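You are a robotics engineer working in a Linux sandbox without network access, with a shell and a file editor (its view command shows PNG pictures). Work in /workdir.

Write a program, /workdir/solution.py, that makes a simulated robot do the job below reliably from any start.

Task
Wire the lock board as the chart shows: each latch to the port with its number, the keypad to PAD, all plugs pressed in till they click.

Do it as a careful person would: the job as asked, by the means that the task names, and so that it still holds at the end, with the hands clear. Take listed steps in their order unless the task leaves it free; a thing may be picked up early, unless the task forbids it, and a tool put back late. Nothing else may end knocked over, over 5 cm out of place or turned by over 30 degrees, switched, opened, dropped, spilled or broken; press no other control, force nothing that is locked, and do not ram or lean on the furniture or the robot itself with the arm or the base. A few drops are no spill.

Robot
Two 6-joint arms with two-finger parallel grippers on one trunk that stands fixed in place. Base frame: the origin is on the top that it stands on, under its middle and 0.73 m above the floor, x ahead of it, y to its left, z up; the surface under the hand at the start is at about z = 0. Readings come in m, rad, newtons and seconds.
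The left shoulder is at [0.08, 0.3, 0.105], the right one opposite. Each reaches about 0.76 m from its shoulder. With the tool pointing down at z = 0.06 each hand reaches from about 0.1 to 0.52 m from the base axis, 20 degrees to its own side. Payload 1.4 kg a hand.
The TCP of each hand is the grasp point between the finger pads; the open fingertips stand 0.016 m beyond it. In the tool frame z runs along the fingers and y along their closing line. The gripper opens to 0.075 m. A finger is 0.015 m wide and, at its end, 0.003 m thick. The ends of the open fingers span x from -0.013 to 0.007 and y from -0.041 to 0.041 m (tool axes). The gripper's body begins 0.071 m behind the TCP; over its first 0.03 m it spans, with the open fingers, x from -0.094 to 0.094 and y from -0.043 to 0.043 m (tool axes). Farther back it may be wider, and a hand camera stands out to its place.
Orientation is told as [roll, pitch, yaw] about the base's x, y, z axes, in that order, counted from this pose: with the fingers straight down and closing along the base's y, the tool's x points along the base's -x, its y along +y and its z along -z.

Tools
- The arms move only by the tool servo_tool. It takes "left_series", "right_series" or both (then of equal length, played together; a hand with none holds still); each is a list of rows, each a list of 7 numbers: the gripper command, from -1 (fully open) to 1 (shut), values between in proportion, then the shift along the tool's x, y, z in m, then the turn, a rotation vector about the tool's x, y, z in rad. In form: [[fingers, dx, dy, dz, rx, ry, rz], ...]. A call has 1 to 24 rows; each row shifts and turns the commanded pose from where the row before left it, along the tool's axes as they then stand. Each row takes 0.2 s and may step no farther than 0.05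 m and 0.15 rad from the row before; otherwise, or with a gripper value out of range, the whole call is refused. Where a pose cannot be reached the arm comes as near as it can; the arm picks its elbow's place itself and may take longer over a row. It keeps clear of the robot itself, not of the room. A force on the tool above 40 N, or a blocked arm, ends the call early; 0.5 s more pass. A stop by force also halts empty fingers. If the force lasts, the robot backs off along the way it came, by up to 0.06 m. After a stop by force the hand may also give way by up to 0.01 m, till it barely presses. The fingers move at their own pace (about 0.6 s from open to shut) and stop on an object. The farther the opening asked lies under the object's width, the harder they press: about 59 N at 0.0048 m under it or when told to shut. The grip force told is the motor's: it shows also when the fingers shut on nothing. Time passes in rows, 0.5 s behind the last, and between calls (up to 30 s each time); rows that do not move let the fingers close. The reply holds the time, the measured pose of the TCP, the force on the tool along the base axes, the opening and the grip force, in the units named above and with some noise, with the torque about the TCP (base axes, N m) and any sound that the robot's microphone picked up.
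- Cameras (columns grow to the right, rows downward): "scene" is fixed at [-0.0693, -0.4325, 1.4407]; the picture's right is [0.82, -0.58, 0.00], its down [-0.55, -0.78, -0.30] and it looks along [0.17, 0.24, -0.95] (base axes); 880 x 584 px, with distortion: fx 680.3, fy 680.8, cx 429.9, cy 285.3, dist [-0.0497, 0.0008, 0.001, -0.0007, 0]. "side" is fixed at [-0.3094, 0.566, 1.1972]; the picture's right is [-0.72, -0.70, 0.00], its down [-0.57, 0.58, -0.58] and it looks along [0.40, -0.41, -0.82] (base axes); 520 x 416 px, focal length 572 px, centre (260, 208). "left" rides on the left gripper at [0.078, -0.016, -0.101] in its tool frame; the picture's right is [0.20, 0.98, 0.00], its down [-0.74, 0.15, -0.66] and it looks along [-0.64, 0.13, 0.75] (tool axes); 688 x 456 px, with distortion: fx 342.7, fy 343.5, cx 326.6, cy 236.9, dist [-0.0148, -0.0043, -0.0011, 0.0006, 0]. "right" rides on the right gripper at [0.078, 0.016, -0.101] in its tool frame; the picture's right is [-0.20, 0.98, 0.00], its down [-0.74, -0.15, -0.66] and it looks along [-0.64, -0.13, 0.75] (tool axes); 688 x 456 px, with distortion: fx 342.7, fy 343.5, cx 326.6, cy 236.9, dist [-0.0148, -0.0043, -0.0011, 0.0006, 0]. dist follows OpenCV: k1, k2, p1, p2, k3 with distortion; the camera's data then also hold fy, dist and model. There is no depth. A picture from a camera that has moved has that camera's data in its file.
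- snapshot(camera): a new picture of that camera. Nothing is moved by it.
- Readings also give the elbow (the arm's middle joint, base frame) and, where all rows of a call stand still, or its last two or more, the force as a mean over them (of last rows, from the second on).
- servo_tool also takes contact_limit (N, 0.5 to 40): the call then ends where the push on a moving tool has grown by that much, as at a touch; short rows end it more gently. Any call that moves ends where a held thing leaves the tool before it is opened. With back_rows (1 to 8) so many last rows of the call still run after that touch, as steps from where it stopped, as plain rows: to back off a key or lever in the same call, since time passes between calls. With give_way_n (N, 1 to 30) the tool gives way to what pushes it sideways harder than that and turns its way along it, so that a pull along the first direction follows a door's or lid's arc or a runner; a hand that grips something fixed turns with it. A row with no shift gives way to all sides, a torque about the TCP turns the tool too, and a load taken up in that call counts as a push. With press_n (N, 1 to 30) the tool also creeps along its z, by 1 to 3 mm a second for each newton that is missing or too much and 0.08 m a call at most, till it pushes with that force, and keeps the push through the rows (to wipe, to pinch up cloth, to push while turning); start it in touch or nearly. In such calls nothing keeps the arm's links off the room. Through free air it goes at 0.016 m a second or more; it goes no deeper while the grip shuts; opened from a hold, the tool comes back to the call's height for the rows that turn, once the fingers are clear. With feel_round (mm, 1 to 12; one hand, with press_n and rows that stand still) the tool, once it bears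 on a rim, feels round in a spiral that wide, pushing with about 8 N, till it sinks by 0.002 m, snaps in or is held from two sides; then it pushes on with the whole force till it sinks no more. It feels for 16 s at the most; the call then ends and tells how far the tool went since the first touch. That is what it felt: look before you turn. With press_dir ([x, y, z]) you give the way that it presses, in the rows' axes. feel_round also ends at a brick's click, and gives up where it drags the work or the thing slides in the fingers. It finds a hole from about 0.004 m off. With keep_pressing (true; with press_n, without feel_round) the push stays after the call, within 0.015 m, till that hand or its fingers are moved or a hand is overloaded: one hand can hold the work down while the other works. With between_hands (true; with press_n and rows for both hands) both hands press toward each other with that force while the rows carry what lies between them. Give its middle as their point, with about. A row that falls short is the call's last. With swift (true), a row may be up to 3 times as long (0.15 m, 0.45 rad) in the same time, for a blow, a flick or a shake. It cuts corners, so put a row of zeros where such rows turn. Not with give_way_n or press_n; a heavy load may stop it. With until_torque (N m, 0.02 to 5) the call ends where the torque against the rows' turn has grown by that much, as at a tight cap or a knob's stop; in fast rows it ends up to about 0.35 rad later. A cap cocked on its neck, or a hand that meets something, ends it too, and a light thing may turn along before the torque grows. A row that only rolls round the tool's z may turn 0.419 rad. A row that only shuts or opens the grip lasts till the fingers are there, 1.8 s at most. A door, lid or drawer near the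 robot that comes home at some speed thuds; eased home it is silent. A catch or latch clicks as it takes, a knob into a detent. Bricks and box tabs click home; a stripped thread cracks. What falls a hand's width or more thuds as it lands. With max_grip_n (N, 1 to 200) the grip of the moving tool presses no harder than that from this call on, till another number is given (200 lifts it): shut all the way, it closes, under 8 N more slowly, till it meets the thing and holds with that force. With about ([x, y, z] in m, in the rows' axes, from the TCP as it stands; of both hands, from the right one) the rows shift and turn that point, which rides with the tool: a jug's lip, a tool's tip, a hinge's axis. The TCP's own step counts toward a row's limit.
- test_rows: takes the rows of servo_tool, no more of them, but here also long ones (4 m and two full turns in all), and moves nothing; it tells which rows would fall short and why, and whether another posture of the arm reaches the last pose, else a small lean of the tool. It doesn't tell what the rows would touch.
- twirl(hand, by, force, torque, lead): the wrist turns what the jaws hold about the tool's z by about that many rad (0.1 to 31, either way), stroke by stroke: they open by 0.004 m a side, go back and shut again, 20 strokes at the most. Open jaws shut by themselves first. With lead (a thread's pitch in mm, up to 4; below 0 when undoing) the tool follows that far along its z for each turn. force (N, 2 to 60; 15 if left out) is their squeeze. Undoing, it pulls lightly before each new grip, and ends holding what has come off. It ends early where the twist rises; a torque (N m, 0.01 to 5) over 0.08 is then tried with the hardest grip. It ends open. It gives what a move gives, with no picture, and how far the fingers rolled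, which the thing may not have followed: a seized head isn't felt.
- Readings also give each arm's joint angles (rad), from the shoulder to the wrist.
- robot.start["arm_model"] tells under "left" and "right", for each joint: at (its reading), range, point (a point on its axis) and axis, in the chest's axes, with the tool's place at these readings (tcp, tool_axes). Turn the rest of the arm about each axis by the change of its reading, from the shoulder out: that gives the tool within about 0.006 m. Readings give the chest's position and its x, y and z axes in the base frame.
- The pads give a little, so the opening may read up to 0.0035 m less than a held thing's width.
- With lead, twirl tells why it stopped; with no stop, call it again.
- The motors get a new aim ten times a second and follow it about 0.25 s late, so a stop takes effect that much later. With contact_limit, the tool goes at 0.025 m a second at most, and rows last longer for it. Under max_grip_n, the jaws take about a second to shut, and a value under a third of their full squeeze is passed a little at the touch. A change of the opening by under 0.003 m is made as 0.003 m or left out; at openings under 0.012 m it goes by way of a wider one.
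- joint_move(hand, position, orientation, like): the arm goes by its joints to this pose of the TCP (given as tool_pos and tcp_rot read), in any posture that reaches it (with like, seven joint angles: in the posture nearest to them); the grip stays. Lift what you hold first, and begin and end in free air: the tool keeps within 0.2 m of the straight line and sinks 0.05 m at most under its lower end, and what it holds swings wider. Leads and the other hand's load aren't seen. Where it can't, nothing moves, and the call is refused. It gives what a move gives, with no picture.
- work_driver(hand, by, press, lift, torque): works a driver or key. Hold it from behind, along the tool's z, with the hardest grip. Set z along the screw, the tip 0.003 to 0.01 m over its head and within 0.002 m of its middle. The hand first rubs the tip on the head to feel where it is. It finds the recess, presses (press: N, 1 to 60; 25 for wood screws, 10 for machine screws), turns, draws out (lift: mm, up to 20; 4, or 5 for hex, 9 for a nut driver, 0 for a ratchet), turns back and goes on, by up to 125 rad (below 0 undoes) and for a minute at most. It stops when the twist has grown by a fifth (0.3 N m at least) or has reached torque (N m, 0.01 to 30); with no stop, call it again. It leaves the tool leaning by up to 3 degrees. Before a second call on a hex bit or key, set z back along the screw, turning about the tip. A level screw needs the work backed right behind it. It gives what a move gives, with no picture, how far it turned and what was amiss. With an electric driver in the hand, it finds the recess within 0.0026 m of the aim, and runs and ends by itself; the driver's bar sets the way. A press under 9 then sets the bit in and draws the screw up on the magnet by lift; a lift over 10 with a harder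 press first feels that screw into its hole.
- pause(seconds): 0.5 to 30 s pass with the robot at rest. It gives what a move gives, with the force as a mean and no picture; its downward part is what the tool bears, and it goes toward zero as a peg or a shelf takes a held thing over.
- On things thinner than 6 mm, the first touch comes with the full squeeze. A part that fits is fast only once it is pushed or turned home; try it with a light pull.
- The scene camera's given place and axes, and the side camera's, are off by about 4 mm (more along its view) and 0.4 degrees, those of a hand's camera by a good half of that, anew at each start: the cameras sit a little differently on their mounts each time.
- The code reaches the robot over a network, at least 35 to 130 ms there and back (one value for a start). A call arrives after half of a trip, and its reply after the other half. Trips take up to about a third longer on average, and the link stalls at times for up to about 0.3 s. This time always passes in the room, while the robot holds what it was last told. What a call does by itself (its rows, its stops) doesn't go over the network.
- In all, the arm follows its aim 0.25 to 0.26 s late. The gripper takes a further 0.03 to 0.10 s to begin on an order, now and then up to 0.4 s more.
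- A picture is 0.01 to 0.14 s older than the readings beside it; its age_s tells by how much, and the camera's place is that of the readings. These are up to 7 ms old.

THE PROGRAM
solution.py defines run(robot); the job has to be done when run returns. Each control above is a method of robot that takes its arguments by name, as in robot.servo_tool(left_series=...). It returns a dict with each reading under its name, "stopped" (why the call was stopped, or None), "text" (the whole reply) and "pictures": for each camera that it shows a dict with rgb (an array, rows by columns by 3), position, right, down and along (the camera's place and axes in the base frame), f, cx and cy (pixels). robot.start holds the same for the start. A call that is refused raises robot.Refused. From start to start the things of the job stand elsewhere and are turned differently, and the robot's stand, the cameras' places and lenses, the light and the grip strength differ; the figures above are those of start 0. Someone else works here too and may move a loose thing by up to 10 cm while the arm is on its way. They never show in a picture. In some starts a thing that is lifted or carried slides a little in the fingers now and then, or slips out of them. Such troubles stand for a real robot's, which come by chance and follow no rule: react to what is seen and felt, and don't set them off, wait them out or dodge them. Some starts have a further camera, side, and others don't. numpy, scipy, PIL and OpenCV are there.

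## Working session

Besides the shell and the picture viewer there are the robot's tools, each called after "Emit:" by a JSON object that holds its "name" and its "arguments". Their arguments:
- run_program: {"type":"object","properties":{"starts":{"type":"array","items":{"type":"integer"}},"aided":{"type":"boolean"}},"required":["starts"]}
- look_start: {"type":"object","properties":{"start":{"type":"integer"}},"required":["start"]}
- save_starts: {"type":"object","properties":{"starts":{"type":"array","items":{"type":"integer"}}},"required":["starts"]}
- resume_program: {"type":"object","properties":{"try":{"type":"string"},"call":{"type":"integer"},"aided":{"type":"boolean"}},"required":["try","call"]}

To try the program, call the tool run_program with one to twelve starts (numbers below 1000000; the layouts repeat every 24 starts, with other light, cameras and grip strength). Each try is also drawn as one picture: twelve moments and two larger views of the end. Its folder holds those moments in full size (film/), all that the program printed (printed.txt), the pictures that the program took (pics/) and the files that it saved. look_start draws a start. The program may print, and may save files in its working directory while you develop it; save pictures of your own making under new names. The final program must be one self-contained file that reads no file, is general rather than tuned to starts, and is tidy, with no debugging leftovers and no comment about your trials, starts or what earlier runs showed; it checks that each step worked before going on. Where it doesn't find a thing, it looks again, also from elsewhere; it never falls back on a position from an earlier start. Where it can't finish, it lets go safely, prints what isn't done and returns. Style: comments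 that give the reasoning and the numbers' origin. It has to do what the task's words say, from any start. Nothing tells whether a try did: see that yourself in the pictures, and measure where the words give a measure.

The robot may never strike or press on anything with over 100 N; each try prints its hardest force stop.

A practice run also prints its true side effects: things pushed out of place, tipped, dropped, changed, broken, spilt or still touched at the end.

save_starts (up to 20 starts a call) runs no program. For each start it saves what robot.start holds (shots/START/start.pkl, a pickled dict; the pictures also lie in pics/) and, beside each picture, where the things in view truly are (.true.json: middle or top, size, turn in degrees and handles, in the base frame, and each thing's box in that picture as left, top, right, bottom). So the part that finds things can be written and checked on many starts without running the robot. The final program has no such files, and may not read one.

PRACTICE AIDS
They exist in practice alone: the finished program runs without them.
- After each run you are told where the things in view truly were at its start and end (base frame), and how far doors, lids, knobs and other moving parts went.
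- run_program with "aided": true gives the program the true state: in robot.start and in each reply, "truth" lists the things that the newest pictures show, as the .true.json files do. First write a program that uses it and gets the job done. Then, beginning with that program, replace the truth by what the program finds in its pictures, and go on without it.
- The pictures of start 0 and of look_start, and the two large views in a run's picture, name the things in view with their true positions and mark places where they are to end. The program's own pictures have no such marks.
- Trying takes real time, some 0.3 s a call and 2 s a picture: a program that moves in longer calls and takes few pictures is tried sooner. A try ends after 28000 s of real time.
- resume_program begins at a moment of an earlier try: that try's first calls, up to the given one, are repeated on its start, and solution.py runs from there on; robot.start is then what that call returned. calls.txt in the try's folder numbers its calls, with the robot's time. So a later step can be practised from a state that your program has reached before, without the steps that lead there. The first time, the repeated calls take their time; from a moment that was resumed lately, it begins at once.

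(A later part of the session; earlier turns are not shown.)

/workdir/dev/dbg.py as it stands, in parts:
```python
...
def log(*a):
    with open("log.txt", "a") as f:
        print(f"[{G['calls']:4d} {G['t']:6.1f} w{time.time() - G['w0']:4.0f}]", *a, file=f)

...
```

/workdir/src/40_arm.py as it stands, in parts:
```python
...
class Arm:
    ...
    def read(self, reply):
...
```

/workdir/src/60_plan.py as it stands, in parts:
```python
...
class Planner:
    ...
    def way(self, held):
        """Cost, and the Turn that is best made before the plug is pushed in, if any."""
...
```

```bash
cd /workdir/dev; cat > pops.py <<'E'
import re,glob,sys
for f in sorted(sum([glob.glob(f'/workdir/runs/{a}*/log.txt') for a in sys.argv[1:]],[])):
    L=[re.sub(r'  +',' ',re.sub(r' w *\d+\]',']',l)) for l in open(f).read().splitlines()]
    for i,l in enumerate(L):
        if 'pop' in l and '!!' in l and not re.search(r'bear \[ *0\. +0\. +1[05]\.\]',L[i+1]):
            pre=[x for x in L[:i] if re.search('CONNECT|TURN|INSERT|LAYING|LAYOUT|RECOVER|snap|  END| END ',x)]
            k=max(j for j,x in enumerate(pre) if 'CONNECT' in x)
            v=[x for x in L[:i] if re.search(r' v\d+ ',x)][-1]; w=next((x for x in L[i:] if re.search(r' v\d+ ',x)),'')
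            print('##',f[14:26],l[:16],'|',' | '.join(re.sub(r'^\[[^]]*\] *|\([^)]*\)|way.*|hd.*|stopped.*','',x)[:50] for x in pre[k:]))
            print('     ',v[14:70],'->',w[14:70])
E
python3 pops.py 044; python3 pops.py 039 041 043
```

```text
## 044_start100 [ 295 472.8] !!  | === CONNECT red port 4 latch 4 | END r[ -57.3 -274.4 8.9]  | TURN  -> 25 at [ -35.5 -202. 18. ]  | INSERT port 4  facing 120 | !! servo_tool heard snap 
      81 left [ 34.1 -14.1 46.2] f120 t-39 r-0 marks 11 d[-0.  -> 82 left [-159.6 -10.5 146.1] f120 t-14 r-1 marks 20 d[-0
## 044_start108 [ 682 1115.0] !! | === CONNECT red port 5 latch 5 | END r[-133.8 258.6 7. ]  | TURN  -> 25 at [-115.5 202. 18. ]  | INSERT port 5  facing 195
      v189 left [-17.4 -26.3 48.1] f-165 t-35 r1 marks 5 d[ 0. -> v190 left [ -4.8 -59.5 47.6] f-166 t-35 r-7 marks 7 d[ 0
## 044_start110 [1050 1658.6] !! | === CONNECT red port 5 latch 5 | END r[-171.9 257.1 8.4]  | TURN  -> 5 at [-80. 70. 18.]  | INSERT port 5  facing 272 | RECOVER <run_path>.Setback: the plug does not clic
      v303 left [ 0.1 -22. 52.6] f-88 t-3 r0 marks 5 d[ 0.3 -0 -> v304 left [-153.3 -29.4 151. ] f120 t-16 r1 marks 14 d[-
## 044_start110 [1098 1754.4] !! | === CONNECT red port 3 latch 3 | END None | LAYOUT latch 3 port 3 | LAYING [-60. 330. 2.]
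      v321 left [ -8.1 150.3 92.5] f-133 t-20 r-3 marks 4 d[-0 -> v322 left [ -5.3 143.3 80.1] f-103 t-14 r-2 marks 5 d[ 0
## 044_start110 [1366 2144.3] !! | === CONNECT red latch 1 port 1 | LAYING [ 20. 290. 2.] | TURN  -> 25 at [-115.5 202. 18. ] 
      v407 left [-116.2 203.3 65.4] f-89 t-24 r-1 marks 0 d[0. -> v408 left [ 56.7 135.6 89.5] f-148 t-38 r-0 marks 0 d[0.
## 044_start113 [ 78 131.6] !! s | === CONNECT blue keypad PAD | LAYING [-160. 50. 2.] | TURN  -> 25 at [-112. -132. 18.]  | INSERT keypad  facing 270 | !! servo_tool heard snap  | RECOVER <run_path>.Setback: the plug does not clic
      6 right [-164.6 -108.4 40.5] f-90 t-36 r0 marks 21 d[ 0. -> 7 right [-108.1 -499.6 139.9] f180 t-0 r0 marks 0 d[0. 0
## 044_start113 [1099 1675.9] !! | === CONNECT red latch 5 port 5 | END r[-117.2 -39.8 12.8]  | TURN  -> 25 at [-80. 70. 18.]  | RECOVER <run_path>.Setback: something holds the le
      v276 left [-125.4 -38.9 69.1] f72 t-3 r34 marks 3 d[ 1.4 -> v277 left [-147.3 -37.7 146.6] f120 t-15 r-0 marks 21 d[
## 044_start113 [1287 1973.8] !! | === CONNECT red latch 5 port 5 | END r[-120.3 10.6 21.7]  | TURN  -> 25 at [-80. 70. 18.] 
      v329 left [-116.2 9.9 76.3] f136 t-13 r11 marks 13 d[ 0. -> v330 left [-86.2 88.3 57.1] f-91 t-28 r1 marks 0 d[0. 0.
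## 044_start115 [ 97 171.8] !! s | === CONNECT blue PAD keypad | END b[-162.2 119.9 9.3]  | TURN  -> 15 at [-80. 70. 18.] 
      9 left [-167.2 115.2 67.7] f62 t36 r-0 marks 11 d[-0. -0 -> 0 left [-86.7 90.4 59.1] f-90 t-9 r2 marks 6 d[-0.4 -1. 
## 044_start117 [ 691 1107.9] !! | === CONNECT red port 5 latch 5 | END r[-156.2 302.6 12.9]  | LAYOUT latch 5 port 5 | LAYING [-140. 270. 2.]
      v180 left [-94.3 151.3 88.8] f165 t-17 r2 marks 9 d[ 0.2 -> v181 left [-91.9 141.8 74. ] f-105 t-18 r0 marks 4 d[-0.
## 044_start117 [ 801 1313.5] !! | === CONNECT red port 5 latch 5 | END None | LAYOUT latch 5 port 5 | LAYING [-160. 290. 2.]
      v215 left [-105.9 146.4 56.2] f-165 t-15 r-0 marks 8 d[- -> v216 left [-174.4 -51.9 150.9] f150 t-15 r-0 marks 22 d[
## 039_start49/ [ 685 959.9] !!  | === CONNECT red port 4 latch 4 | END r[ -6.3 -230.3 10.3]  | TURN  -> 25 at [ -0.5 -202. 18. ]  | INSERT port 4  facing 120
      162 left [ 19.7 -41. 49.5] f118 t-47 r-5 marks 8 d[-1. - -> 163 left [61.6 31.9 50.6] f125 t-39 r10 marks 7 d[1.7 2.
## 039_start51/ [ 780 1156.7] !! | === CONNECT red port 6 latch 6 | END r[ 14.9 -229.7 14.4]  | TURN  -> 5 at [-25. -70. 18.]  | INSERT port 6  facing 105 | !! servo_tool heard snap 
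      v194 left [-40.4 -33.7 46.4] f105 t1 r-0 marks 19 d[-0.1 -> v195 left [-108.8 -57.5 157.5] f120 t1 r-1 marks 25 d[ 0
## 039_start54/ [ 832 1309.9] !! | === CONNECT red latch 5 port 5 | TURN  -> 25 at [-80.5 202. 18. ]  | INSERT latch 5  facing 225 | RECOVER <run_path>.Setback: something holds the le
      v235 left [-85.4 197.3 57.5] f-90 t-20 r1 marks 3 d[ 0.2 -> v236 left [-132. -51.7 148.6] f150 t-16 r0 marks 23 d[1.
## 041_start37/ [ 383 598.5] !!  | === CONNECT red port 6 latch 6 | END r[ 61.3 -247.9 8. ]  | TURN  -> 5 at [-25. -70. 18.] 
      111 left [-32. -82.8 43.6] f-90 t21 r2 marks 14 d[0.1 0. -> 112 left [-31. -80.2 46.5] f-90 t18 r2 marks 15 d[1.8 0.
## 041_start37/ [ 406 630.2] !!  | === CONNECT red port 6 latch 6 | END r[ 61.3 -247.9 8. ]  | TURN  -> 5 at [-25. -70. 18.]  | INSERT port 6  facing 60 | !! servo_tool heard snap 
      117 left [-46.9 -36.7 46.8] f60 t9 r-0 marks 7 d[-0. 0.2 -> 118 left [-154.2 -35.1 147.4] f120 t-15 r0 marks 24 d[-0
## 041_start41/ [ 633 998.8] !!  | === CONNECT red port 5 latch 5
      178 left [-101. 138. 47.2] f-105 t-41 r-0 marks 0 d[0. 0 -> 179 left [-92.5 244.4 153.5] f-30 t31 r0 marks 4 d[-0.2 
## 043_start72/ [ 698 1080.9] !! | === CONNECT red port 5 latch 5 | END r[ 60.2 230.6 11.3]  | TURN  -> 25 at [ 88. 180. 18.] 
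      v197 left [ 57.2 229.5 72.1] f96 t1 r4 marks 0 d[0. 0. 0 -> v198 left [111.4 179.9 60.9] f180 t-21 r-0 marks 0 d[0. 
## 043_start72/ [1037 1684.2] !! | === CONNECT red latch 5 port 5 | END None | LAYOUT port 5 latch 5 | LAYING [-140. 90. 2.]
      v308 left [ -8.9 -11.5 102.3] f138 t-23 r2 marks 7 d[-1. -> v309 left [-15.5 -16.9 79.2] f105 t-26 r0 marks 11 d[-2.
## 043_start77/ [ 692 1025.2] !! | === CONNECT red port 5 latch 5 | END r[-208.6 263.1 9.5]  | TURN  -> 15 at [-80. 70. 18.]  | INSERT port 5  facing 240 | !! servo_tool heard snap 
      v206 left [ -6.9 -39.5 46.7] f-120 t-16 r-0 marks 5 d[ 0 -> v207 left [-163.6 -91.5 144.1] f-149 t-15 r3 marks 12 d[
```

```bash
cd /workdir; ls; wc -l src/*.py; ls runs | tail -15
```

```text
bak
dev
pics
runs
shots
solution.py
src
start0
   153 src/10_base.py
   289 src/20_plate.py
   299 src/30_plug.py
    70 src/33_cord.py
    60 src/35_fingers.py
   256 src/40_arm.py
   238 src/50_room.py
   188 src/60_plan.py
   665 src/70_job.py
    10 src/90_run.py
  2228 total
043_start88
043_start90
043_start92
044_start100
044_start105
044_start106
044_start108
044_start109
044_start110
044_start111
044_start113
044_start115
044_start117
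044_start119
044_start99
```

```bash
cd /workdir; cat src/70_job.py
```

```text
# ---------------------------------------------------------------------------
# The job
# ---------------------------------------------------------------------------

HIGH, LOW = 0.16, 0.10          # the TCP's height on its way: over the cords, or with a lead that is tied
SURE = 0.6                      # the share of a plug's outline that has to agree; a cord reaches 0.57
HARD = 16                       # the cost from which a way to a socket is better avoided; 9 is usual
TRIES, PRESSES = 20, 3          # for each socket: to get a plug in, and to press a raised one down
RAISED = 0.0012                 # the least rise that a look tells from none; it is good to 0.4 mm
LIGHT_GRIP = 1.5                # N: holds a plug, yet lets 2 to 4 N at its nose turn it


def off_ray(view, through, point):
    """How far a point lies from the line of sight through another."""
    return norm(np.cross(point - view.t, through - view.t)) / norm(through - view.t)


def among(place, places):
    return any(norm(place - other) < 0.015 for other in places)


def around(*places):
    return np.vstack([place + ring(0.035, 0)[::2] for place in places])


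class Job:
    def __init__(self, robot):
        self.robot = robot
        self.arms = {hand: Arm(robot, hand) for hand in SIDE}
        self.room = None
        self.active = None          # the arm that is away from its rest
        self.spots = []             # where the scene camera sees red or blue that no hand has looked at
        self.spares = []            # the other loose plugs, as they lay when the last plug was taken
        self.tried = []             # the places of the plugs gone for since the last click
        self.taken_from = None      # the pose at which the plug in the hand was taken
        self.sighted = set()        # the hands that have found themselves by the plate
        self.tries = dict.fromkeys(SOCKETS, 0)
        self.laid_out = set()       # the sockets for which a free end has been laid out
        self.raised = {}            # by socket, how far plugs were last seen to stand over their homes
        self.presses = dict.fromkeys(SOCKETS, 0)

    # -- getting about

    def prepare(self):
        """Find the plate, the chart and the leads. The arms hide one part at the start and another at rest."""
        pictures = self.robot.start["pictures"]
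        views = [View(pictures["scene"])]
        match = search_plate(views[0])
        if match[0] < PLATE_MATCH and "side" in pictures:
            match = max(match, search_plate(View(pictures["side"])), key=first)
        self.room = Room(match[1], self.arms)
        for arm in sorted(self.arms.values(), key=lambda arm: -self.room.route(arm, self.room.rest(arm), HIGH)[1]):
            self.park(arm)
        views.append(self.overview())
        match = max(match, search_plate(views[1]), key=first)
        for y, arm in itertools.product((0.2, 0.0), self.arms.values()):
            if match[0] < PLATE_MATCH:
                _, pose, _ = self.room.viewpoint(arm, around(np.array([0.35, y * SIDE[arm.hand], 0.0])))
                self.travel(arm, pose, HIGH)
                match = max(match, search_plate(arm.picture()), key=first)
                self.park(arm)
        if match[0] < PLATE_MATCH:
            raise Setback("the lock board is not in sight")
        self.room.plate = match[1]
        self.room.chart = find_chart(views, self.room.plate)
        self.spots = [spot for view in views for spot in self.spots_in(view)]

    def overview(self):
        return View(self.robot.snapshot(camera="scene")["pictures"]["scene"])

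    def spots_in(self, view):
        """Kind and place of whatever is red or blue and as thick as a plug, 4 to 14 pixels from afar."""
        spots = []
        for kind in SHAPE:
            depth = cv2.distanceTransform((view.colour(kind) > 0).astype(np.uint8), cv2.DIST_L2, 5)
            rows, cols = np.nonzero((depth >= cv2.dilate(depth, np.ones((5, 5)))) & (depth > 1.9) & (depth < 7))
            if len(rows):
                rays = view.rays(np.c_[cols, rows])
                places = view.t + rays * (0.007 - view.t[2]) / rays[:, 2:]
                spots += [(kind, place) for place in places if self.room.on_bench(place)]
        return spots

    def travel(self, arm, pose, height):
        goal = arm.joints_for(*pose)
        arm.check_reach([goal])
        self.go(arm, goal, height)
        # 35 mm short means a pull of 10 N, as by a cord that has caught on something.
        if norm(arm.pose[0] - pose[0]) > 0.035:
            raise Setback(f"something holds the {arm.hand} hand back")

    def go(self, arm, goal, height):
        joints, gap = self.room.route(arm, goal, height)
        if gap < 0:
            # No lean clears that line, so go by way of the rest, where the arm is drawn in.
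            between = self.room.rest(arm)
            between[0] = arm.q[0]
            arm.through(self.room.route(arm, between, height)[0])
            joints, _ = self.room.route(arm, goal, height)
        arm.through(joints)

    def park(self, arm):
        arm.open_to(FULL_OPENING)
        self.go(arm, self.room.rest(arm), HIGH)

    def use(self, arm):
        """Only one arm is out at a time. Before its first work it finds itself by the plate."""
        if self.active not in (None, arm):
            self.park(self.active)
        self.active = arm
        earlier = []
        while arm.hand not in self.sighted:
            _, pose, ray = self.room.viewpoint(arm, around(self.room.plate.point(-20, 50 * SIDE[arm.hand])), earlier)
            if pose is None or len(earlier) > 4:
                raise Setback(f"the {arm.hand} hand does not see the plate")
            earlier.append(ray)
            self.travel(arm, pose, HIGH)
            if arm.sight_plate(arm.picture(), self.room.plate):
                self.sighted.add(arm.hand)

    def look(self, arm):
        view = arm.picture()
        arm.sight_plate(view, self.room.plate)
        return view

    # -- finding plugs

    def look_at(self, points, earlier, steep=1.0):
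        """A picture of those points by the hand that gets there best, from a new side."""
        options = [(*self.room.viewpoint(arm, points, earlier, steep), arm) for arm in self.arms.values()]
        _, pose, ray, arm = min(options, key=lambda option: option[0] + 1.5 * (option[3] is not self.active))
        if pose is None:
            return None
        planned_blind = arm.hand not in self.sighted
        self.use(arm)
        if planned_blind:
            return self.look_at(points, earlier, steep)
        earlier.append(ray)
        arm.open_to(FULL_OPENING)
        self.travel(arm, pose, HIGH)
        return self.look(arm)

    def loose_in(self, view, kind, centre, radius, height=0.012):
        """The plugs near `centre` that are in no socket."""
        def wanted(place):
            return norm(place - centre) < radius and all(
                off_ray(view, place, other.place) > 0.009 for other in self.room.seated.values() if other.kind == kind)

        return [plug for plug in plugs_in(view, kind, wanted, self.room.ground_at, height)
                if plug.quality > SURE and -0.015 < plug.place[2] < 0.1 and self.room.on_bench(plug.place)
                and not self.room.seems_seated(plug)]

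    def remember(self, view, kind, centre, radius):
        """Bring the list of loose plugs up to date for the part of the bench that the view shows well."""
        def shown(place):
            return (norm(place - centre) < radius and norm(place - view.t) < 0.42
                    and view.shows(place + 0.02 * CORNERS * [1, 1, 0]).all())

        def better(new):
            """A partly hidden plug may seem to stand on end; then an earlier, clearer fit counts."""
            same = [old for old in self.room.loose if old.kind == kind and off_ray(view, new.place, old.place) < 0.01]
            return new if new.flat else copy.copy(max([new, *same], key=lambda plug: plug.quality))

        found = [better(new) for new in self.loose_in(view, kind, centre, radius)]
        self.room.loose = [old for old in self.room.loose if old.kind != kind or not shown(old.place)
                           and all(norm(old.place - new.place) > 0.025 for new in found)] + found
        self.spots = [(colour, place) for colour, place in self.spots if colour != kind or not shown(place)]

    def best_of(self, plugs, socket):
        """Cost, Planner and Grasp: the cheapest way to get one of the plugs into the socket."""
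        plate, best = self.room.plate, (np.inf, None, None)
        hole = plate.point(*SOCKETS[socket])
        for plug in sorted(plugs, key=lambda plug: norm(plug.place - hole)):
            # A plug that is left behind near the chart tends to be dragged against it.
            mate = mate_of(plug, plugs)
            left = max(plate.local(mate.place)[0] - 75, 0) if mate else 0
            # One that shows badly lies under a cord, or is itself no more than a knot of cords.
            doubt = 15 * max(0.8 - plug.quality, 0) + 4 * sum(norm(plug.place - place) < 0.025 for place in self.tried)
            for arm in self.arms.values():
                planner = Planner(self.room, arm, plug.kind, socket, plug.place)
                extra = (12 * norm(plug.place - hole) + 0.06 * left + doubt + planner.snag(plug.place)
                         + 0.5 * (arm is not self.active))
                cost, grasp = planner.grasp(plug, best[0] - extra)
                best = min(best, (cost + extra, planner, grasp), key=first)
        return best

    def find_spare(self, kind, socket):
        """Planner and Grasp for the best plug of an unused lead."""
        plate, hole = self.room.plate, self.room.plate.point(*SOCKETS[socket])
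        side = np.sign(SOCKETS[socket][1])
        beside = [plate.point(x, s * y, -11) for s in (side, -side) for y in (290, 460) for x in (-200, 0)]
        earlier = []
        for search in range(2 + len(beside)):
            if search == 1:
                self.rest()
                self.spots = self.spots_in(self.overview())
            while True:
                spots = [place for colour, place in self.spots
                         if colour == kind and (search > 0 or plate.local(place)[1] * side > 0)]
                if not spots:
                    break
                near = min(spots, key=lambda place: norm(place - hole))
                group = [place for place in spots if norm(place - near) < 0.2]
                target = (np.min(group, 0) + np.max(group, 0)) / 2
                view = self.look_at(np.array(group), [])
                self.spots = [spot for spot in self.spots if spot[1] is not near]
                if view:
                    self.remember(view, kind, target, 0.3)
            view = self.look_at(around(beside[search - 2]), earlier) if search > 1 else None
            if view:
                self.remember(view, kind, beside[search - 2], 0.3)
            best = self.best_of([plug for plug in self.room.loose if plug.kind == kind], socket)
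            # The longer the search, the poorer a way will do.
            if best[0] < HARD + 4 * (search + 1):
                return best[1:]
        raise Setback(f"no {kind} lead is in reach for {socket}")

    def follow_cord(self, anchor):
        """The free plug on the cord of a seated one; None unless that is sure, as all red leads look alike."""
        def near(place):
            return norm(place - anchor.place) < 0.34

        room, kind, stale = self.room, anchor.kind, list(self.room.loose)
        spares = [plug for plug in self.spares if plug.kind == kind and near(plug.place)]
        paired = [plug.place for plug in spares if mate_of(plug, self.spares)]
        begun = sum((a in room.seated) != (b in room.seated) for colour, a, b in WIRING if colour == kind)
        # The free end lies toward where it was let down or came from, and mostly within 0.19 m.
        back = (anchor.source - anchor.place) * [1, 1, 0]
        likely = anchor.place * [1, 1, 0] + back * 0.19 / max(norm(back), 0.19)
        points = around(anchor.place, anchor.place + 0.04 * UP + 0.06 * anchor.trail, likely)
        views, earlier, verdicts = [], [], []
        for looks in range(6):
            view = self.look_at(points, earlier)
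            if view:
                views = views[-2:] + [view]
                self.remember(view, kind, anchor.place, 0.36)
            if len(views) < 2:
                continue
            # Unused leads lie where they lay, or were moved whole. Rivals are the plugs that may pass
            # for the end all the same: unused ones that are gone from their places, and other free ends.
            plugs = [plug for plug in room.loose if plug.kind == kind and near(plug.place)]
            ends = [plug for plug in plugs
                    if not among(plug.place, [old.place for old in spares]) and not mate_of(plug, plugs)]
            rivals = begun - 1 + sum(not among(place, [plug.place for plug in plugs]) for place in paired)
            unseen = [plug.place for plug in plugs if plug in stale]
            unseen += [place for colour, place in self.spots if colour == kind and near(place)]
            # The right end mostly misfits by 0.3 to 1. Where cords cross, so may a wrong one; and
            # where much of the cord is hidden, the trace fails.
            cord, misfits = trace_cord(views, room.plate, anchor, ends)
            fitting = [end for end, misfit in zip(ends, misfits) if misfit < 1.2]
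            if len(ends) == 1 and not rivals and ends[0] not in stale:
                if fitting or not unseen or norm(ends[0].place - likely) < 0.09:
                    return ends[0]
            if len(fitting) == 1:
                # With others about, looks from several sides have to agree.
                verdicts.append(fitting[0].place)
                if sum(among(place, verdicts[-1:]) for place in verdicts) >= (3 if len(ends) <= rivals else 2):
                    return fitting[0]
            if fitting or ends and looks % 2:
                points = around(anchor.place, *[end.place for end in ends], *([] if fitting else unseen))
            else:
                points = around(anchor.place, *cord[13::12] * [1, 1, 0])
        return None

    def track(self, view, plug):
        """The same plug in a new picture."""
        if plug in self.room.seated.values():
            return plug
        others = [other.place for other in self.room.loose if other is not plug]
        seen = [either_side(view, refine_plug(view, plug.kind, plug.pose, plug.flat, plug.ground))]
        if seen[0].quality < 0.78:
            seen += [new for new in self.loose_in(view, plug.kind, plug.place, 0.06, plug.place[2] - plug.ground)
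                     if all(norm(new.place - other) > min(0.015, norm(new.place - plug.place)) for other in others)]
        new = max(seen, key=lambda new: new.quality - 4 * norm(new.place - plug.place))
        self.room.loose = [other for other in self.room.loose if other is not plug]
< truncated lines 275-383 >
...rtools.count():
            left = turn.sense * (held.angle - turn.angle)
            now, then = (planner.insertion(plug)[0] for plug in (held, turned(held, turn.angle)))
            if left < np.radians(6) or now <= then + turn_risk(held):
                break
            if steps == 7 or force > 10:
                self.room.failed.append(arm.pose)
                break
            aim = turned(held, held.angle - turn.sense * left / np.ceil(left / np.radians(25)))
            start, (p, R) = turn.pose(held, aim, 0.004), turn.pose(aim, aim)
            arm.move(shifted(start, 0.016 * UP), start, step=0.012, max_grip_n=LIGHT_GRIP)
            arm.settle(start, held.tip, 0.002, 2)
            arm.bear([turn.pose(held, aim), (p, R)], held.tip, force * turn.way)
            # By how much the hand has fallen short tells what force was lacking.
            force += SPRING * (p + R @ held.tip - arm.at(held.tip)) @ turn.way
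            # The wall hides the plug's front, so the look is taken over it.
            clear = shifted(arm.pose, -0.003 * turn.way)
            arm.move(clear, shifted(clear, 0.018 * UP))
            held = self.see_held(arm, turned(held, (held.angle + 2 * aim.angle) / 3), 0.004, 0.35)
        arm.move(shifted(arm.pose, 0.012 * UP), max_grip_n=200)
        return held

    def gauged(self, arm, held):
        """The plug that stands on the board's level, seen anew if it shows well.

        A picture tells the line of sight to it well but its distance only to 1.5 mm. Weighed
        against the arm's 0.7 mm in height, a tip that seems 1 mm too high is 1 mm farther off.
        """
        _, held = max(self.glance(arm, held), (0.45, held), key=first)
        sight, down = (held.place - arm.mount[1]) / norm(held.place - arm.mount[1]), -arm.pose[1][2]
        high = np.clip(arm.at(held.tip)[2] - TOP, -0.006, 0.006)
        return held.at(held.place + high * (sight + (1 - sight @ down) * down), held.angle)

    def enter(self, arm, held, facing, hole, aside):
        """Stand the plug beside the socket, then on it, each time corrected by the last miss.

        Gives the plug as held once its tip has sunk into the socket's mouth, else None.
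        """
        pose = upright_pose(held, facing, hole + aside)
        landing, above = arm.joints_for(*pose), arm.joints_for(*shifted(pose, 0.014 * UP))
        arm.check_reach([landing, above])
        descent = landing - above
        arm.land(landing, descent, held.tip)
        held, aim = self.gauged(arm, held), hole
        # What is left in doubt is mostly the distance from the camera, so the search runs that way.
        search = iter([(-2.5, 0), (2.5, 0), (0, 2.2), (0, -2.2), (-4.5, 0), (4.5, 0)] * 2)
        for attempt in range(9):
            goal = arm.joints_for(*upright_pose(held, facing, np.r_[aim[:2], arm.at(held.tip)[2]]))
            arm.check_reach([goal])
            landing = landing + goal - arm.q
            arm.land(landing, descent, held.tip)
            self.look(arm)
            tip = arm.at(held.tip)
            if tip[2] < TOP - 0.0009 and norm((tip - hole)[:2]) < 0.006:
                return held
            if norm((tip - aim)[:2]) < 0.0013:
                aim = hole + rot_z(facing)[:, :2] @ next(search) / 1000
        return None

    def push(self, arm, held, facing, hole):
        """Push the plug home in steps of force; tells whether it clicked."""
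        clicks, shape = arm.heard.count("snap"), SHAPE[held.kind]
        home = upright_pose(held, facing, hole - (shape.tip - shape.half[2]) * UP)
        # A plug snaps in at 15 to 22 N; from about 27 N on it slides in the fingers.
        for force in (18, 26):
            # The jolt of the click may set off the stop at 40 N, which does no harm.
            with contextlib.suppress(Setback):
                arm.bear([home], held.tip, -force * UP, 6)
            if arm.heard.count("snap") > clicks:
                break
        arm.relax()
        return arm.heard.count("snap") > clicks

    def insert(self, arm, socket, held, facing, height):
        hole = self.room.plate.point(*SOCKETS[socket])
        # The flat to touch lies clear of the socket: beside a round one, along a blue one, off the keys.
        aside = 0.009 * heading(facing + np.pi / 2) if held.kind == "red" else 0.014 * self.room.plate.R[:, 0]
        self.travel(arm, upright_pose(held, facing, hole + aside + 0.03 * UP), height)
        for side in (1, -1, 1):
            held = self.see_held(arm, held)
            entered = self.enter(arm, held, facing, hole, side * aside)
            if entered and self.push(arm, entered, facing, hole):
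                return
            arm.move(shifted(arm.pose, 0.02 * UP), step=0.005)
        raise Setback(f"the plug does not click into {socket}")

    def release(self, arm):
        arm.open_to(RELEASE_OPENING)
        for _ in range(3):
            arm.wait(2, max_grip_n=200)
            if arm.opening > 0.022:
                break
        self.taken_from = None
        arm.move(shifted(arm.pose, 0.02 * UP), backed(shifted(arm.pose, 0.02 * UP), 0.025), step=0.015)
        # A cord may be looped round the fingers. It slips off as they rise, but not once they are wide open.
        arm.through([self.room.raised(arm, HIGH - 0.02)])

    def end_cost(self, kind, place, hole, socket):
        """The cost of bringing a free end into `socket` that has trailed to `place` from the plug in `hole`."""
        x, y, _ = place - hole
        return self.best_of([Plug(kind, lying(*place[:2], np.arctan2(y, x), place[2] + 0.007))], socket)[0]

    def laying(self, planner, socket):
        """A good place to let the free end down for `socket`, and the joint angles that do so; or None."""
        (places, clear), hole, options = self.room.open_ground(), planner.hole, []
        start, goal = hole + 0.013 * UP, self.room.plate.point(*SOCKETS[socket], 13)
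        far = np.linalg.norm((places - hole)[:, :2], axis=1)
        # The plug comes down about 35 mm from the aim. A cord that gets caught on its way pulls plugs out.
        detours = np.mean([[self.room.detour(start, by, goal) for by in around(place)] for place in places], 1)
        worth = np.where((far > 0.11) & (far < 0.19), np.minimum(clear, 0.06) - detours / 2, -1)
        for _ in range(8):
            k = worth.argmax()
            # The lead hangs 0.27 m long: it passes over the other cords from 0.39 m and lies down from 0.25 m.
            joints = self.room.hanging(planner.arm, places[k], (0.39, 0.32, 0.25))
            if joints:
                cost = min(self.end_cost(planner.kind, places[k], hole, socket), 20) - 150 * worth[k]
                options.append((cost, places[k], joints))
            worth[np.linalg.norm(places - places[k], axis=1) < 0.05] = -1
        return min(options, key=first)[1:] if options else None

    def lay_out(self, tied, socket):
        """For a free end out of sight or reach: pull the lead out of `tied`, lay it out and plug it in again."""
        _, planner, grasp = self.best_of([self.room.seated[tied]], tied)
        laying = planner and self.laying(planner, socket)
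        if not laying:
            raise Setback(f"the lead in {tied} can't be laid out")
        self.seat(planner, tied, self.pick(planner, grasp), LOW, laying)

    def connect(self, kind, socket, other):
        """Put a plug into the socket: the free end of the lead in the socket `other`, or else a new lead's."""
        if other in self.room.seated:
            end = self.follow_cord(self.room.seated[other]) if self.tries[socket] % 4 else None
            cost, planner, grasp = self.best_of([end] if end else [], socket)
            # A grasp that barely fits is worth the risk only once the lead has been laid out.
            if cost > (2 * HARD if socket in self.laid_out else HARD):
                self.laid_out.add(socket)
                self.room.loose = [plug for plug in self.room.loose if plug is not end]
                self.lay_out(other, socket)
            else:
                self.seat(planner, socket, self.pick(planner, grasp), LOW)
        else:
            planner, grasp = self.find_spare(kind, socket)
            self.seat(planner, socket, self.pick(planner, grasp), HIGH, self.laying(planner, other))

    def seat(self, planner, socket, held, height, laying=None):
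        """Turn the held plug upright, lay the lead out if that is asked for, and push the plug home."""
        arm, kind = planner.arm, planner.kind
        planner.obstacles = self.room.obstacles(arm)
        for _ in range(3):
            _, turn = planner.way(held)
            if turn:
                held, height = self.turn(planner, turn, height), LOW
        if laying:
            planner.source, joints = laying
        _, facing = planner.insertion(held)
        if facing is None:
            raise Setback("the plug can't be pushed in as it is held")
        if laying:
            self.go(arm, joints[0], 0.39)
            arm.wait(8)                         # till the lead stops swinging
            arm.ramp(joints[1:], [4, 4])
            height = LOW
        self.insert(arm, socket, held, facing, height)
        seated = Plug(kind, (tool_axes(facing), planner.hole + SHAPE[kind].half[2] * UP))
        seated.trail, seated.source = -heading(facing), planner.source
        self.room.seated[socket], self.room.failed, self.tried, self.taken_from = seated, [], [], None
        self.release(arm)

    # -- the work as a whole

    def inspect(self):
        """Look at the seated plugs: strike off those that three looks do not find, and note the raised ones."""
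        for arm in self.arms.values():
            arm.heard = ""
        seated, sights = self.room.seated, {socket: [] for socket in self.room.seated}

        def unsure(socket):
            return sum(weight for _, weight in sights[socket]) < 6      # that is 0.4 mm

        self.raised = {}
        for socket in list(seated):
            earlier = []
            while unsure(socket) and len(earlier) < 3:
                near = [plug.place for other, plug in seated.items() if unsure(other)
                        and norm(plug.place - seated[socket].place) < (0.01 if earlier else 0.13)]
                # A rise shows best from the side, but from very low other plugs and cords get in the way.
                view = self.look_at(around(*near), earlier, 0.7)
                if view is None:
                    raise Setback(f"no hand can look at {socket}")
                for other, plug in seated.items():
                    sights[other] += filter(None, [rise_of(view, plug)])
            if not sights[socket]:
                print("The plug has come out of", socket)
                del seated[socket]
        for socket in seated:
            # The guess before any sight is that the plug is home, give or take 1.5 mm.
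            rises, weights = np.array([(0.0, 0.45), *sights[socket]]).T
            if rises @ weights > RAISED * weights.sum():
                self.raised[socket] = rises @ weights / weights.sum()

    def press_home(self, socket):
        """A pull of 9 N at its cord draws a plug up by as much as 4 mm without a sound; 12 N bring it back."""
        _, planner, grasp = self.best_of([self.room.seated[socket]], socket)
        if planner is None:
            raise Setback(f"no hand can take the plug in {socket}")
        if self.presses[socket] == 2:
            # A plug that a press has not brought down pinches a cord, which springs free once it is out.
            self.seat(planner, socket, self.pick(planner, grasp), LOW)
            return
        grasp, pose = self.approach(planner, grasp)
        self.close_on(planner.arm, shifted(pose, self.raised[socket] * UP), True)
        planner.arm.bear([pose], grasp.held.tip, -18 * UP, 6)
        planner.arm.relax()
        self.release(planner.arm)

    def rest(self):
        if self.active:
            self.park(self.active)
        self.active = None

    def put_back(self):
        """Bring a plug that the hand still holds down to where it was taken."""
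        arm, pose, self.taken_from = self.active, self.taken_from, None
        if pose:
            self.spots += [(kind, pose[0]) for kind in SHAPE]
        if pose and arm.opening > 0.005:
            arm.wait(max_grip_n=200)
            self.travel(arm, backed(pose, 0.055), LOW)
            arm.move(backed(pose, 0.02))

    def attempt(self, step, *args):
        """Do a step and tell whether it worked. If not, free the hand, so that the work can go on."""
        try:
            step(*args)
        except Exception as why:
            print("Setback:", why)
            self.recover()
            return False
        return True

    def recover(self):
        if self.active:
            self.room.failed.append(self.active.pose)
            # What was seen of the plugs by the hand may have been wrong, so they are to be seen anew.
            doubted = [plug for plug in self.room.loose if norm(plug.place - self.active.at(GRIP)) < 0.07]
            self.room.loose = [plug for plug in self.room.loose if plug not in doubted]
            self.spots += [(plug.kind, plug.place) for plug in doubted]
            for step in (self.put_back, lambda: self.release(self.active)):
                with contextlib.suppress(Setback, self.robot.Refused):
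                    step()

    def next_step(self):
        """Kind of lead, socket, and the socket for its other end; a begun lead goes first."""
        seated = self.room.seated
        for kind, a, b in sorted(WIRING, key=lambda lead: not any(end in seated for end in lead[1:])):
            # A lead that will not go in by one end is begun by the other.
            for socket, other in sorted(((a, b), (b, a)), key=lambda ends: self.tries[ends[0]] // 4):
                if socket not in seated:
                    return kind, socket, other
        return None

    def work(self):
        """Wire lead after lead until a last look finds all plugs home, or a socket has had its tries."""
        inspected = False
        while True:
            step = self.next_step()
            raised = [socket for socket in self.raised if self.presses[socket] < PRESSES]
            if any("pop" in arm.heard for arm in self.arms.values()) or not step and not inspected:
                if not any(self.attempt(self.inspect) for _ in range(3)):
                    print("The plugs could not be checked by sight")
                inspected = True
            elif step and self.tries[step[1]] < TRIES:
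                self.tries[step[1]] += 1
                self.attempt(self.connect, *step)
                inspected = False
            elif raised and not step:
                for socket in raised:
                    self.presses[socket] += 1
                    self.attempt(self.press_home, socket)
                inspected = False
            else:
                break
        self.attempt(self.rest)
```

```bash
cd /workdir; sed -n 272,388p src/70_job.py
```

```text
                     if all(norm(new.place - other) > min(0.015, norm(new.place - plug.place)) for other in others)]
        new = max(seen, key=lambda new: new.quality - 4 * norm(new.place - plug.place))
        self.room.loose = [other for other in self.room.loose if other is not plug]
        if new.quality < 0.5 or self.room.seems_seated(new):
            raise Setback("the plug is no longer where it was")
        self.room.loose.append(new)
        return new

    # -- handling a plug

    def approach(self, planner, grasp):
        """Close in on a plug with a new look at each stage; gives the Grasp as revised, and its pose."""
        arm, plug = planner.arm, grasp.plug
        self.tried.append(plug.place)
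        self.use(arm)
        arm.open_to(PICK_OPENINGS[0])
        self.travel(arm, backed(grasp.pose(plug), 0.055), HIGH)
        near = 0                                # how many looks were taken from just over the plug
        for looks in range(8):
            plug = self.track(self.look(arm), plug)
            if not looks or not grasp.suits(plug):
                grasp = planner.grasp(plug, near=grasp.axes)[1] or grasp
            if not grasp.suits(plug):
                raise Setback("the plug can't be taken as it lies")
            pose = grasp.pose(plug)
            turn = norm(rot_vector(arm.pose[1].T @ pose[1]))
            off = norm((pose[1].T @ (arm.at(GRIP) - pose[0]) - GRIP)[:2]) + 0.015 * turn
            if off > (0.016 if near else 0.025) or turn > 0.6:
                arm.move(backed(arm.pose, 0.02))
                self.travel(arm, backed(pose, 0.055), LOW)
                near = 0
            elif near and off < grasp.opening / 2 - 0.0085 + 0.002 * (near - 1):
                return grasp, pose
            else:
                arm.open_to(grasp.opening)
                arm.move(*[backed(pose, by) for by in ((0.018,) if near else (0.03, 0.018))], step=0.012)
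                near += 1
        raise Setback("the plug keeps moving")

    def close_on(self, arm, pose, seated):
        """Go the last way down to a plug and shut the fingers on it."""
        arm.move(backed(pose, 0.007), pose, step=0.008)
        arm.settle(pose, GRIP, 0.002, 1)
        miss = pose[0] + pose[1] @ GRIP - arm.at(GRIP)
        if miss @ pose[1][:, 2] > 0.004:
            # A cord under the fingers holds the soft arm off, so it is pressed down with up to 5 N.
            arm.bear([pose], GRIP, min(SPRING, 5 / norm(miss)) * miss)
        # A finger that meets something fixed at full speed strikes it hard; under 8 N they shut slowly.
        arm.open_to(0)
        for squeeze in (7, 15, 30, 200) if seated else (7, 200):
            arm.wait(max_grip_n=squeeze)
        self.check_grip(arm)

    def pick(self, planner, grasp):
        """Take a plug and lift it, out of its socket if it is in one; gives it as held."""
        arm, room = planner.arm, self.room
        grasp, pose = self.approach(planner, grasp)
        seated = grasp.plug in room.seated.values()
        self.close_on(arm, pose, seated)
        mate = mate_of(grasp.plug, room.loose)
        room.loose = [other for other in room.loose if norm(other.place - arm.at(GRIP)) > 0.015 and other is not mate]
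        self.spares = list(room.loose)
        if seated:
            self.pull_out(arm, grasp, pose)
        self.taken_from = pose
        arm.through([room.raised(arm, pose[0][2] + 0.05)])
        guess = Held(planner.kind, arm.span > 0.0144, grasp.held.place, grasp.held.angle)
        return self.see_held(arm, guess, 0.006, 0.45)

    def pull_out(self, arm, grasp, pose):
        """A plug comes out of its socket at about 9 N, and is heard to."""
        for force in (10, 15):
            arm.bear([shifted(pose, 0.012 * UP)], grasp.held.tip, force * UP, 4)
            if "pop" in arm.heard:
                arm.heard = ""
                self.room.seated = {socket: plug for socket, plug in self.room.seated.items() if plug is not grasp.plug}
                return
        raise Setback("the plug does not come out")

    @staticmethod
    def check_grip(arm):
        """The body's sides measure 14 and 15 mm, or 1 mm more if askew; a cord that is caught with it adds 3."""
        if not 0.0132 < arm.span < 0.0166:
            raise Setback("the fingers hold no plug by its body")

    def glance(self, arm, guess, shift=0.003, turn=0.2):
        """Quality and pose of the plug in the fingers. A cord that crosses it may suggest a wrong pose,
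        so one far from the guess has to fit clearly better."""
        self.check_grip(arm)
        view = self.look(arm).seen_from(arm.mount)
        near = fit_held(view, guess, shift, turn)
        wide = fit_held(view, guess, 0.009, 0.7) if near[0] < 0.6 else near
        return wide if wide[0] > near[0] + 0.1 else near

    def see_held(self, arm, guess, *doubt):
        """The plug in the fingers. If a cord hides it, the hand rises and swivels for another look."""
        quality, held = self.glance(arm, guess, *doubt)
        if quality < 0.55:
            p, R = shifted(arm.pose, 0.025 * UP)
            arm.move((p, R))
            arm.through([max((arm.joints_for(p, rot_z(by) @ R) for by in (0.5, -0.5)), key=joint_margin)])
            quality, held = max(self.glance(arm, guess, *doubt), (quality, held), key=first)
        if quality < 0.4:
            raise Setback("the plug sits badly in the fingers")
        return held

    def turn(self, planner, turn, height):
        """Turn the plug in the fingers against a wall, step by step; gives it as then held."""
        arm = planner.arm
        self.travel(arm, shifted(turn.pose(turn.held, turn.held, 0.004), 0.022 * UP), height)
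        held, force = self.see_held(arm, turn.held), 4.0
        for steps in itertools.count():
            left = turn.sense * (held.angle - turn.angle)
            now, then = (planner.insertion(plug)[0] for plug in (held, turned(held, turn.angle)))
            if left < np.radians(6) or now <= then + turn_risk(held):
                break
            if steps == 7 or force > 10:
```

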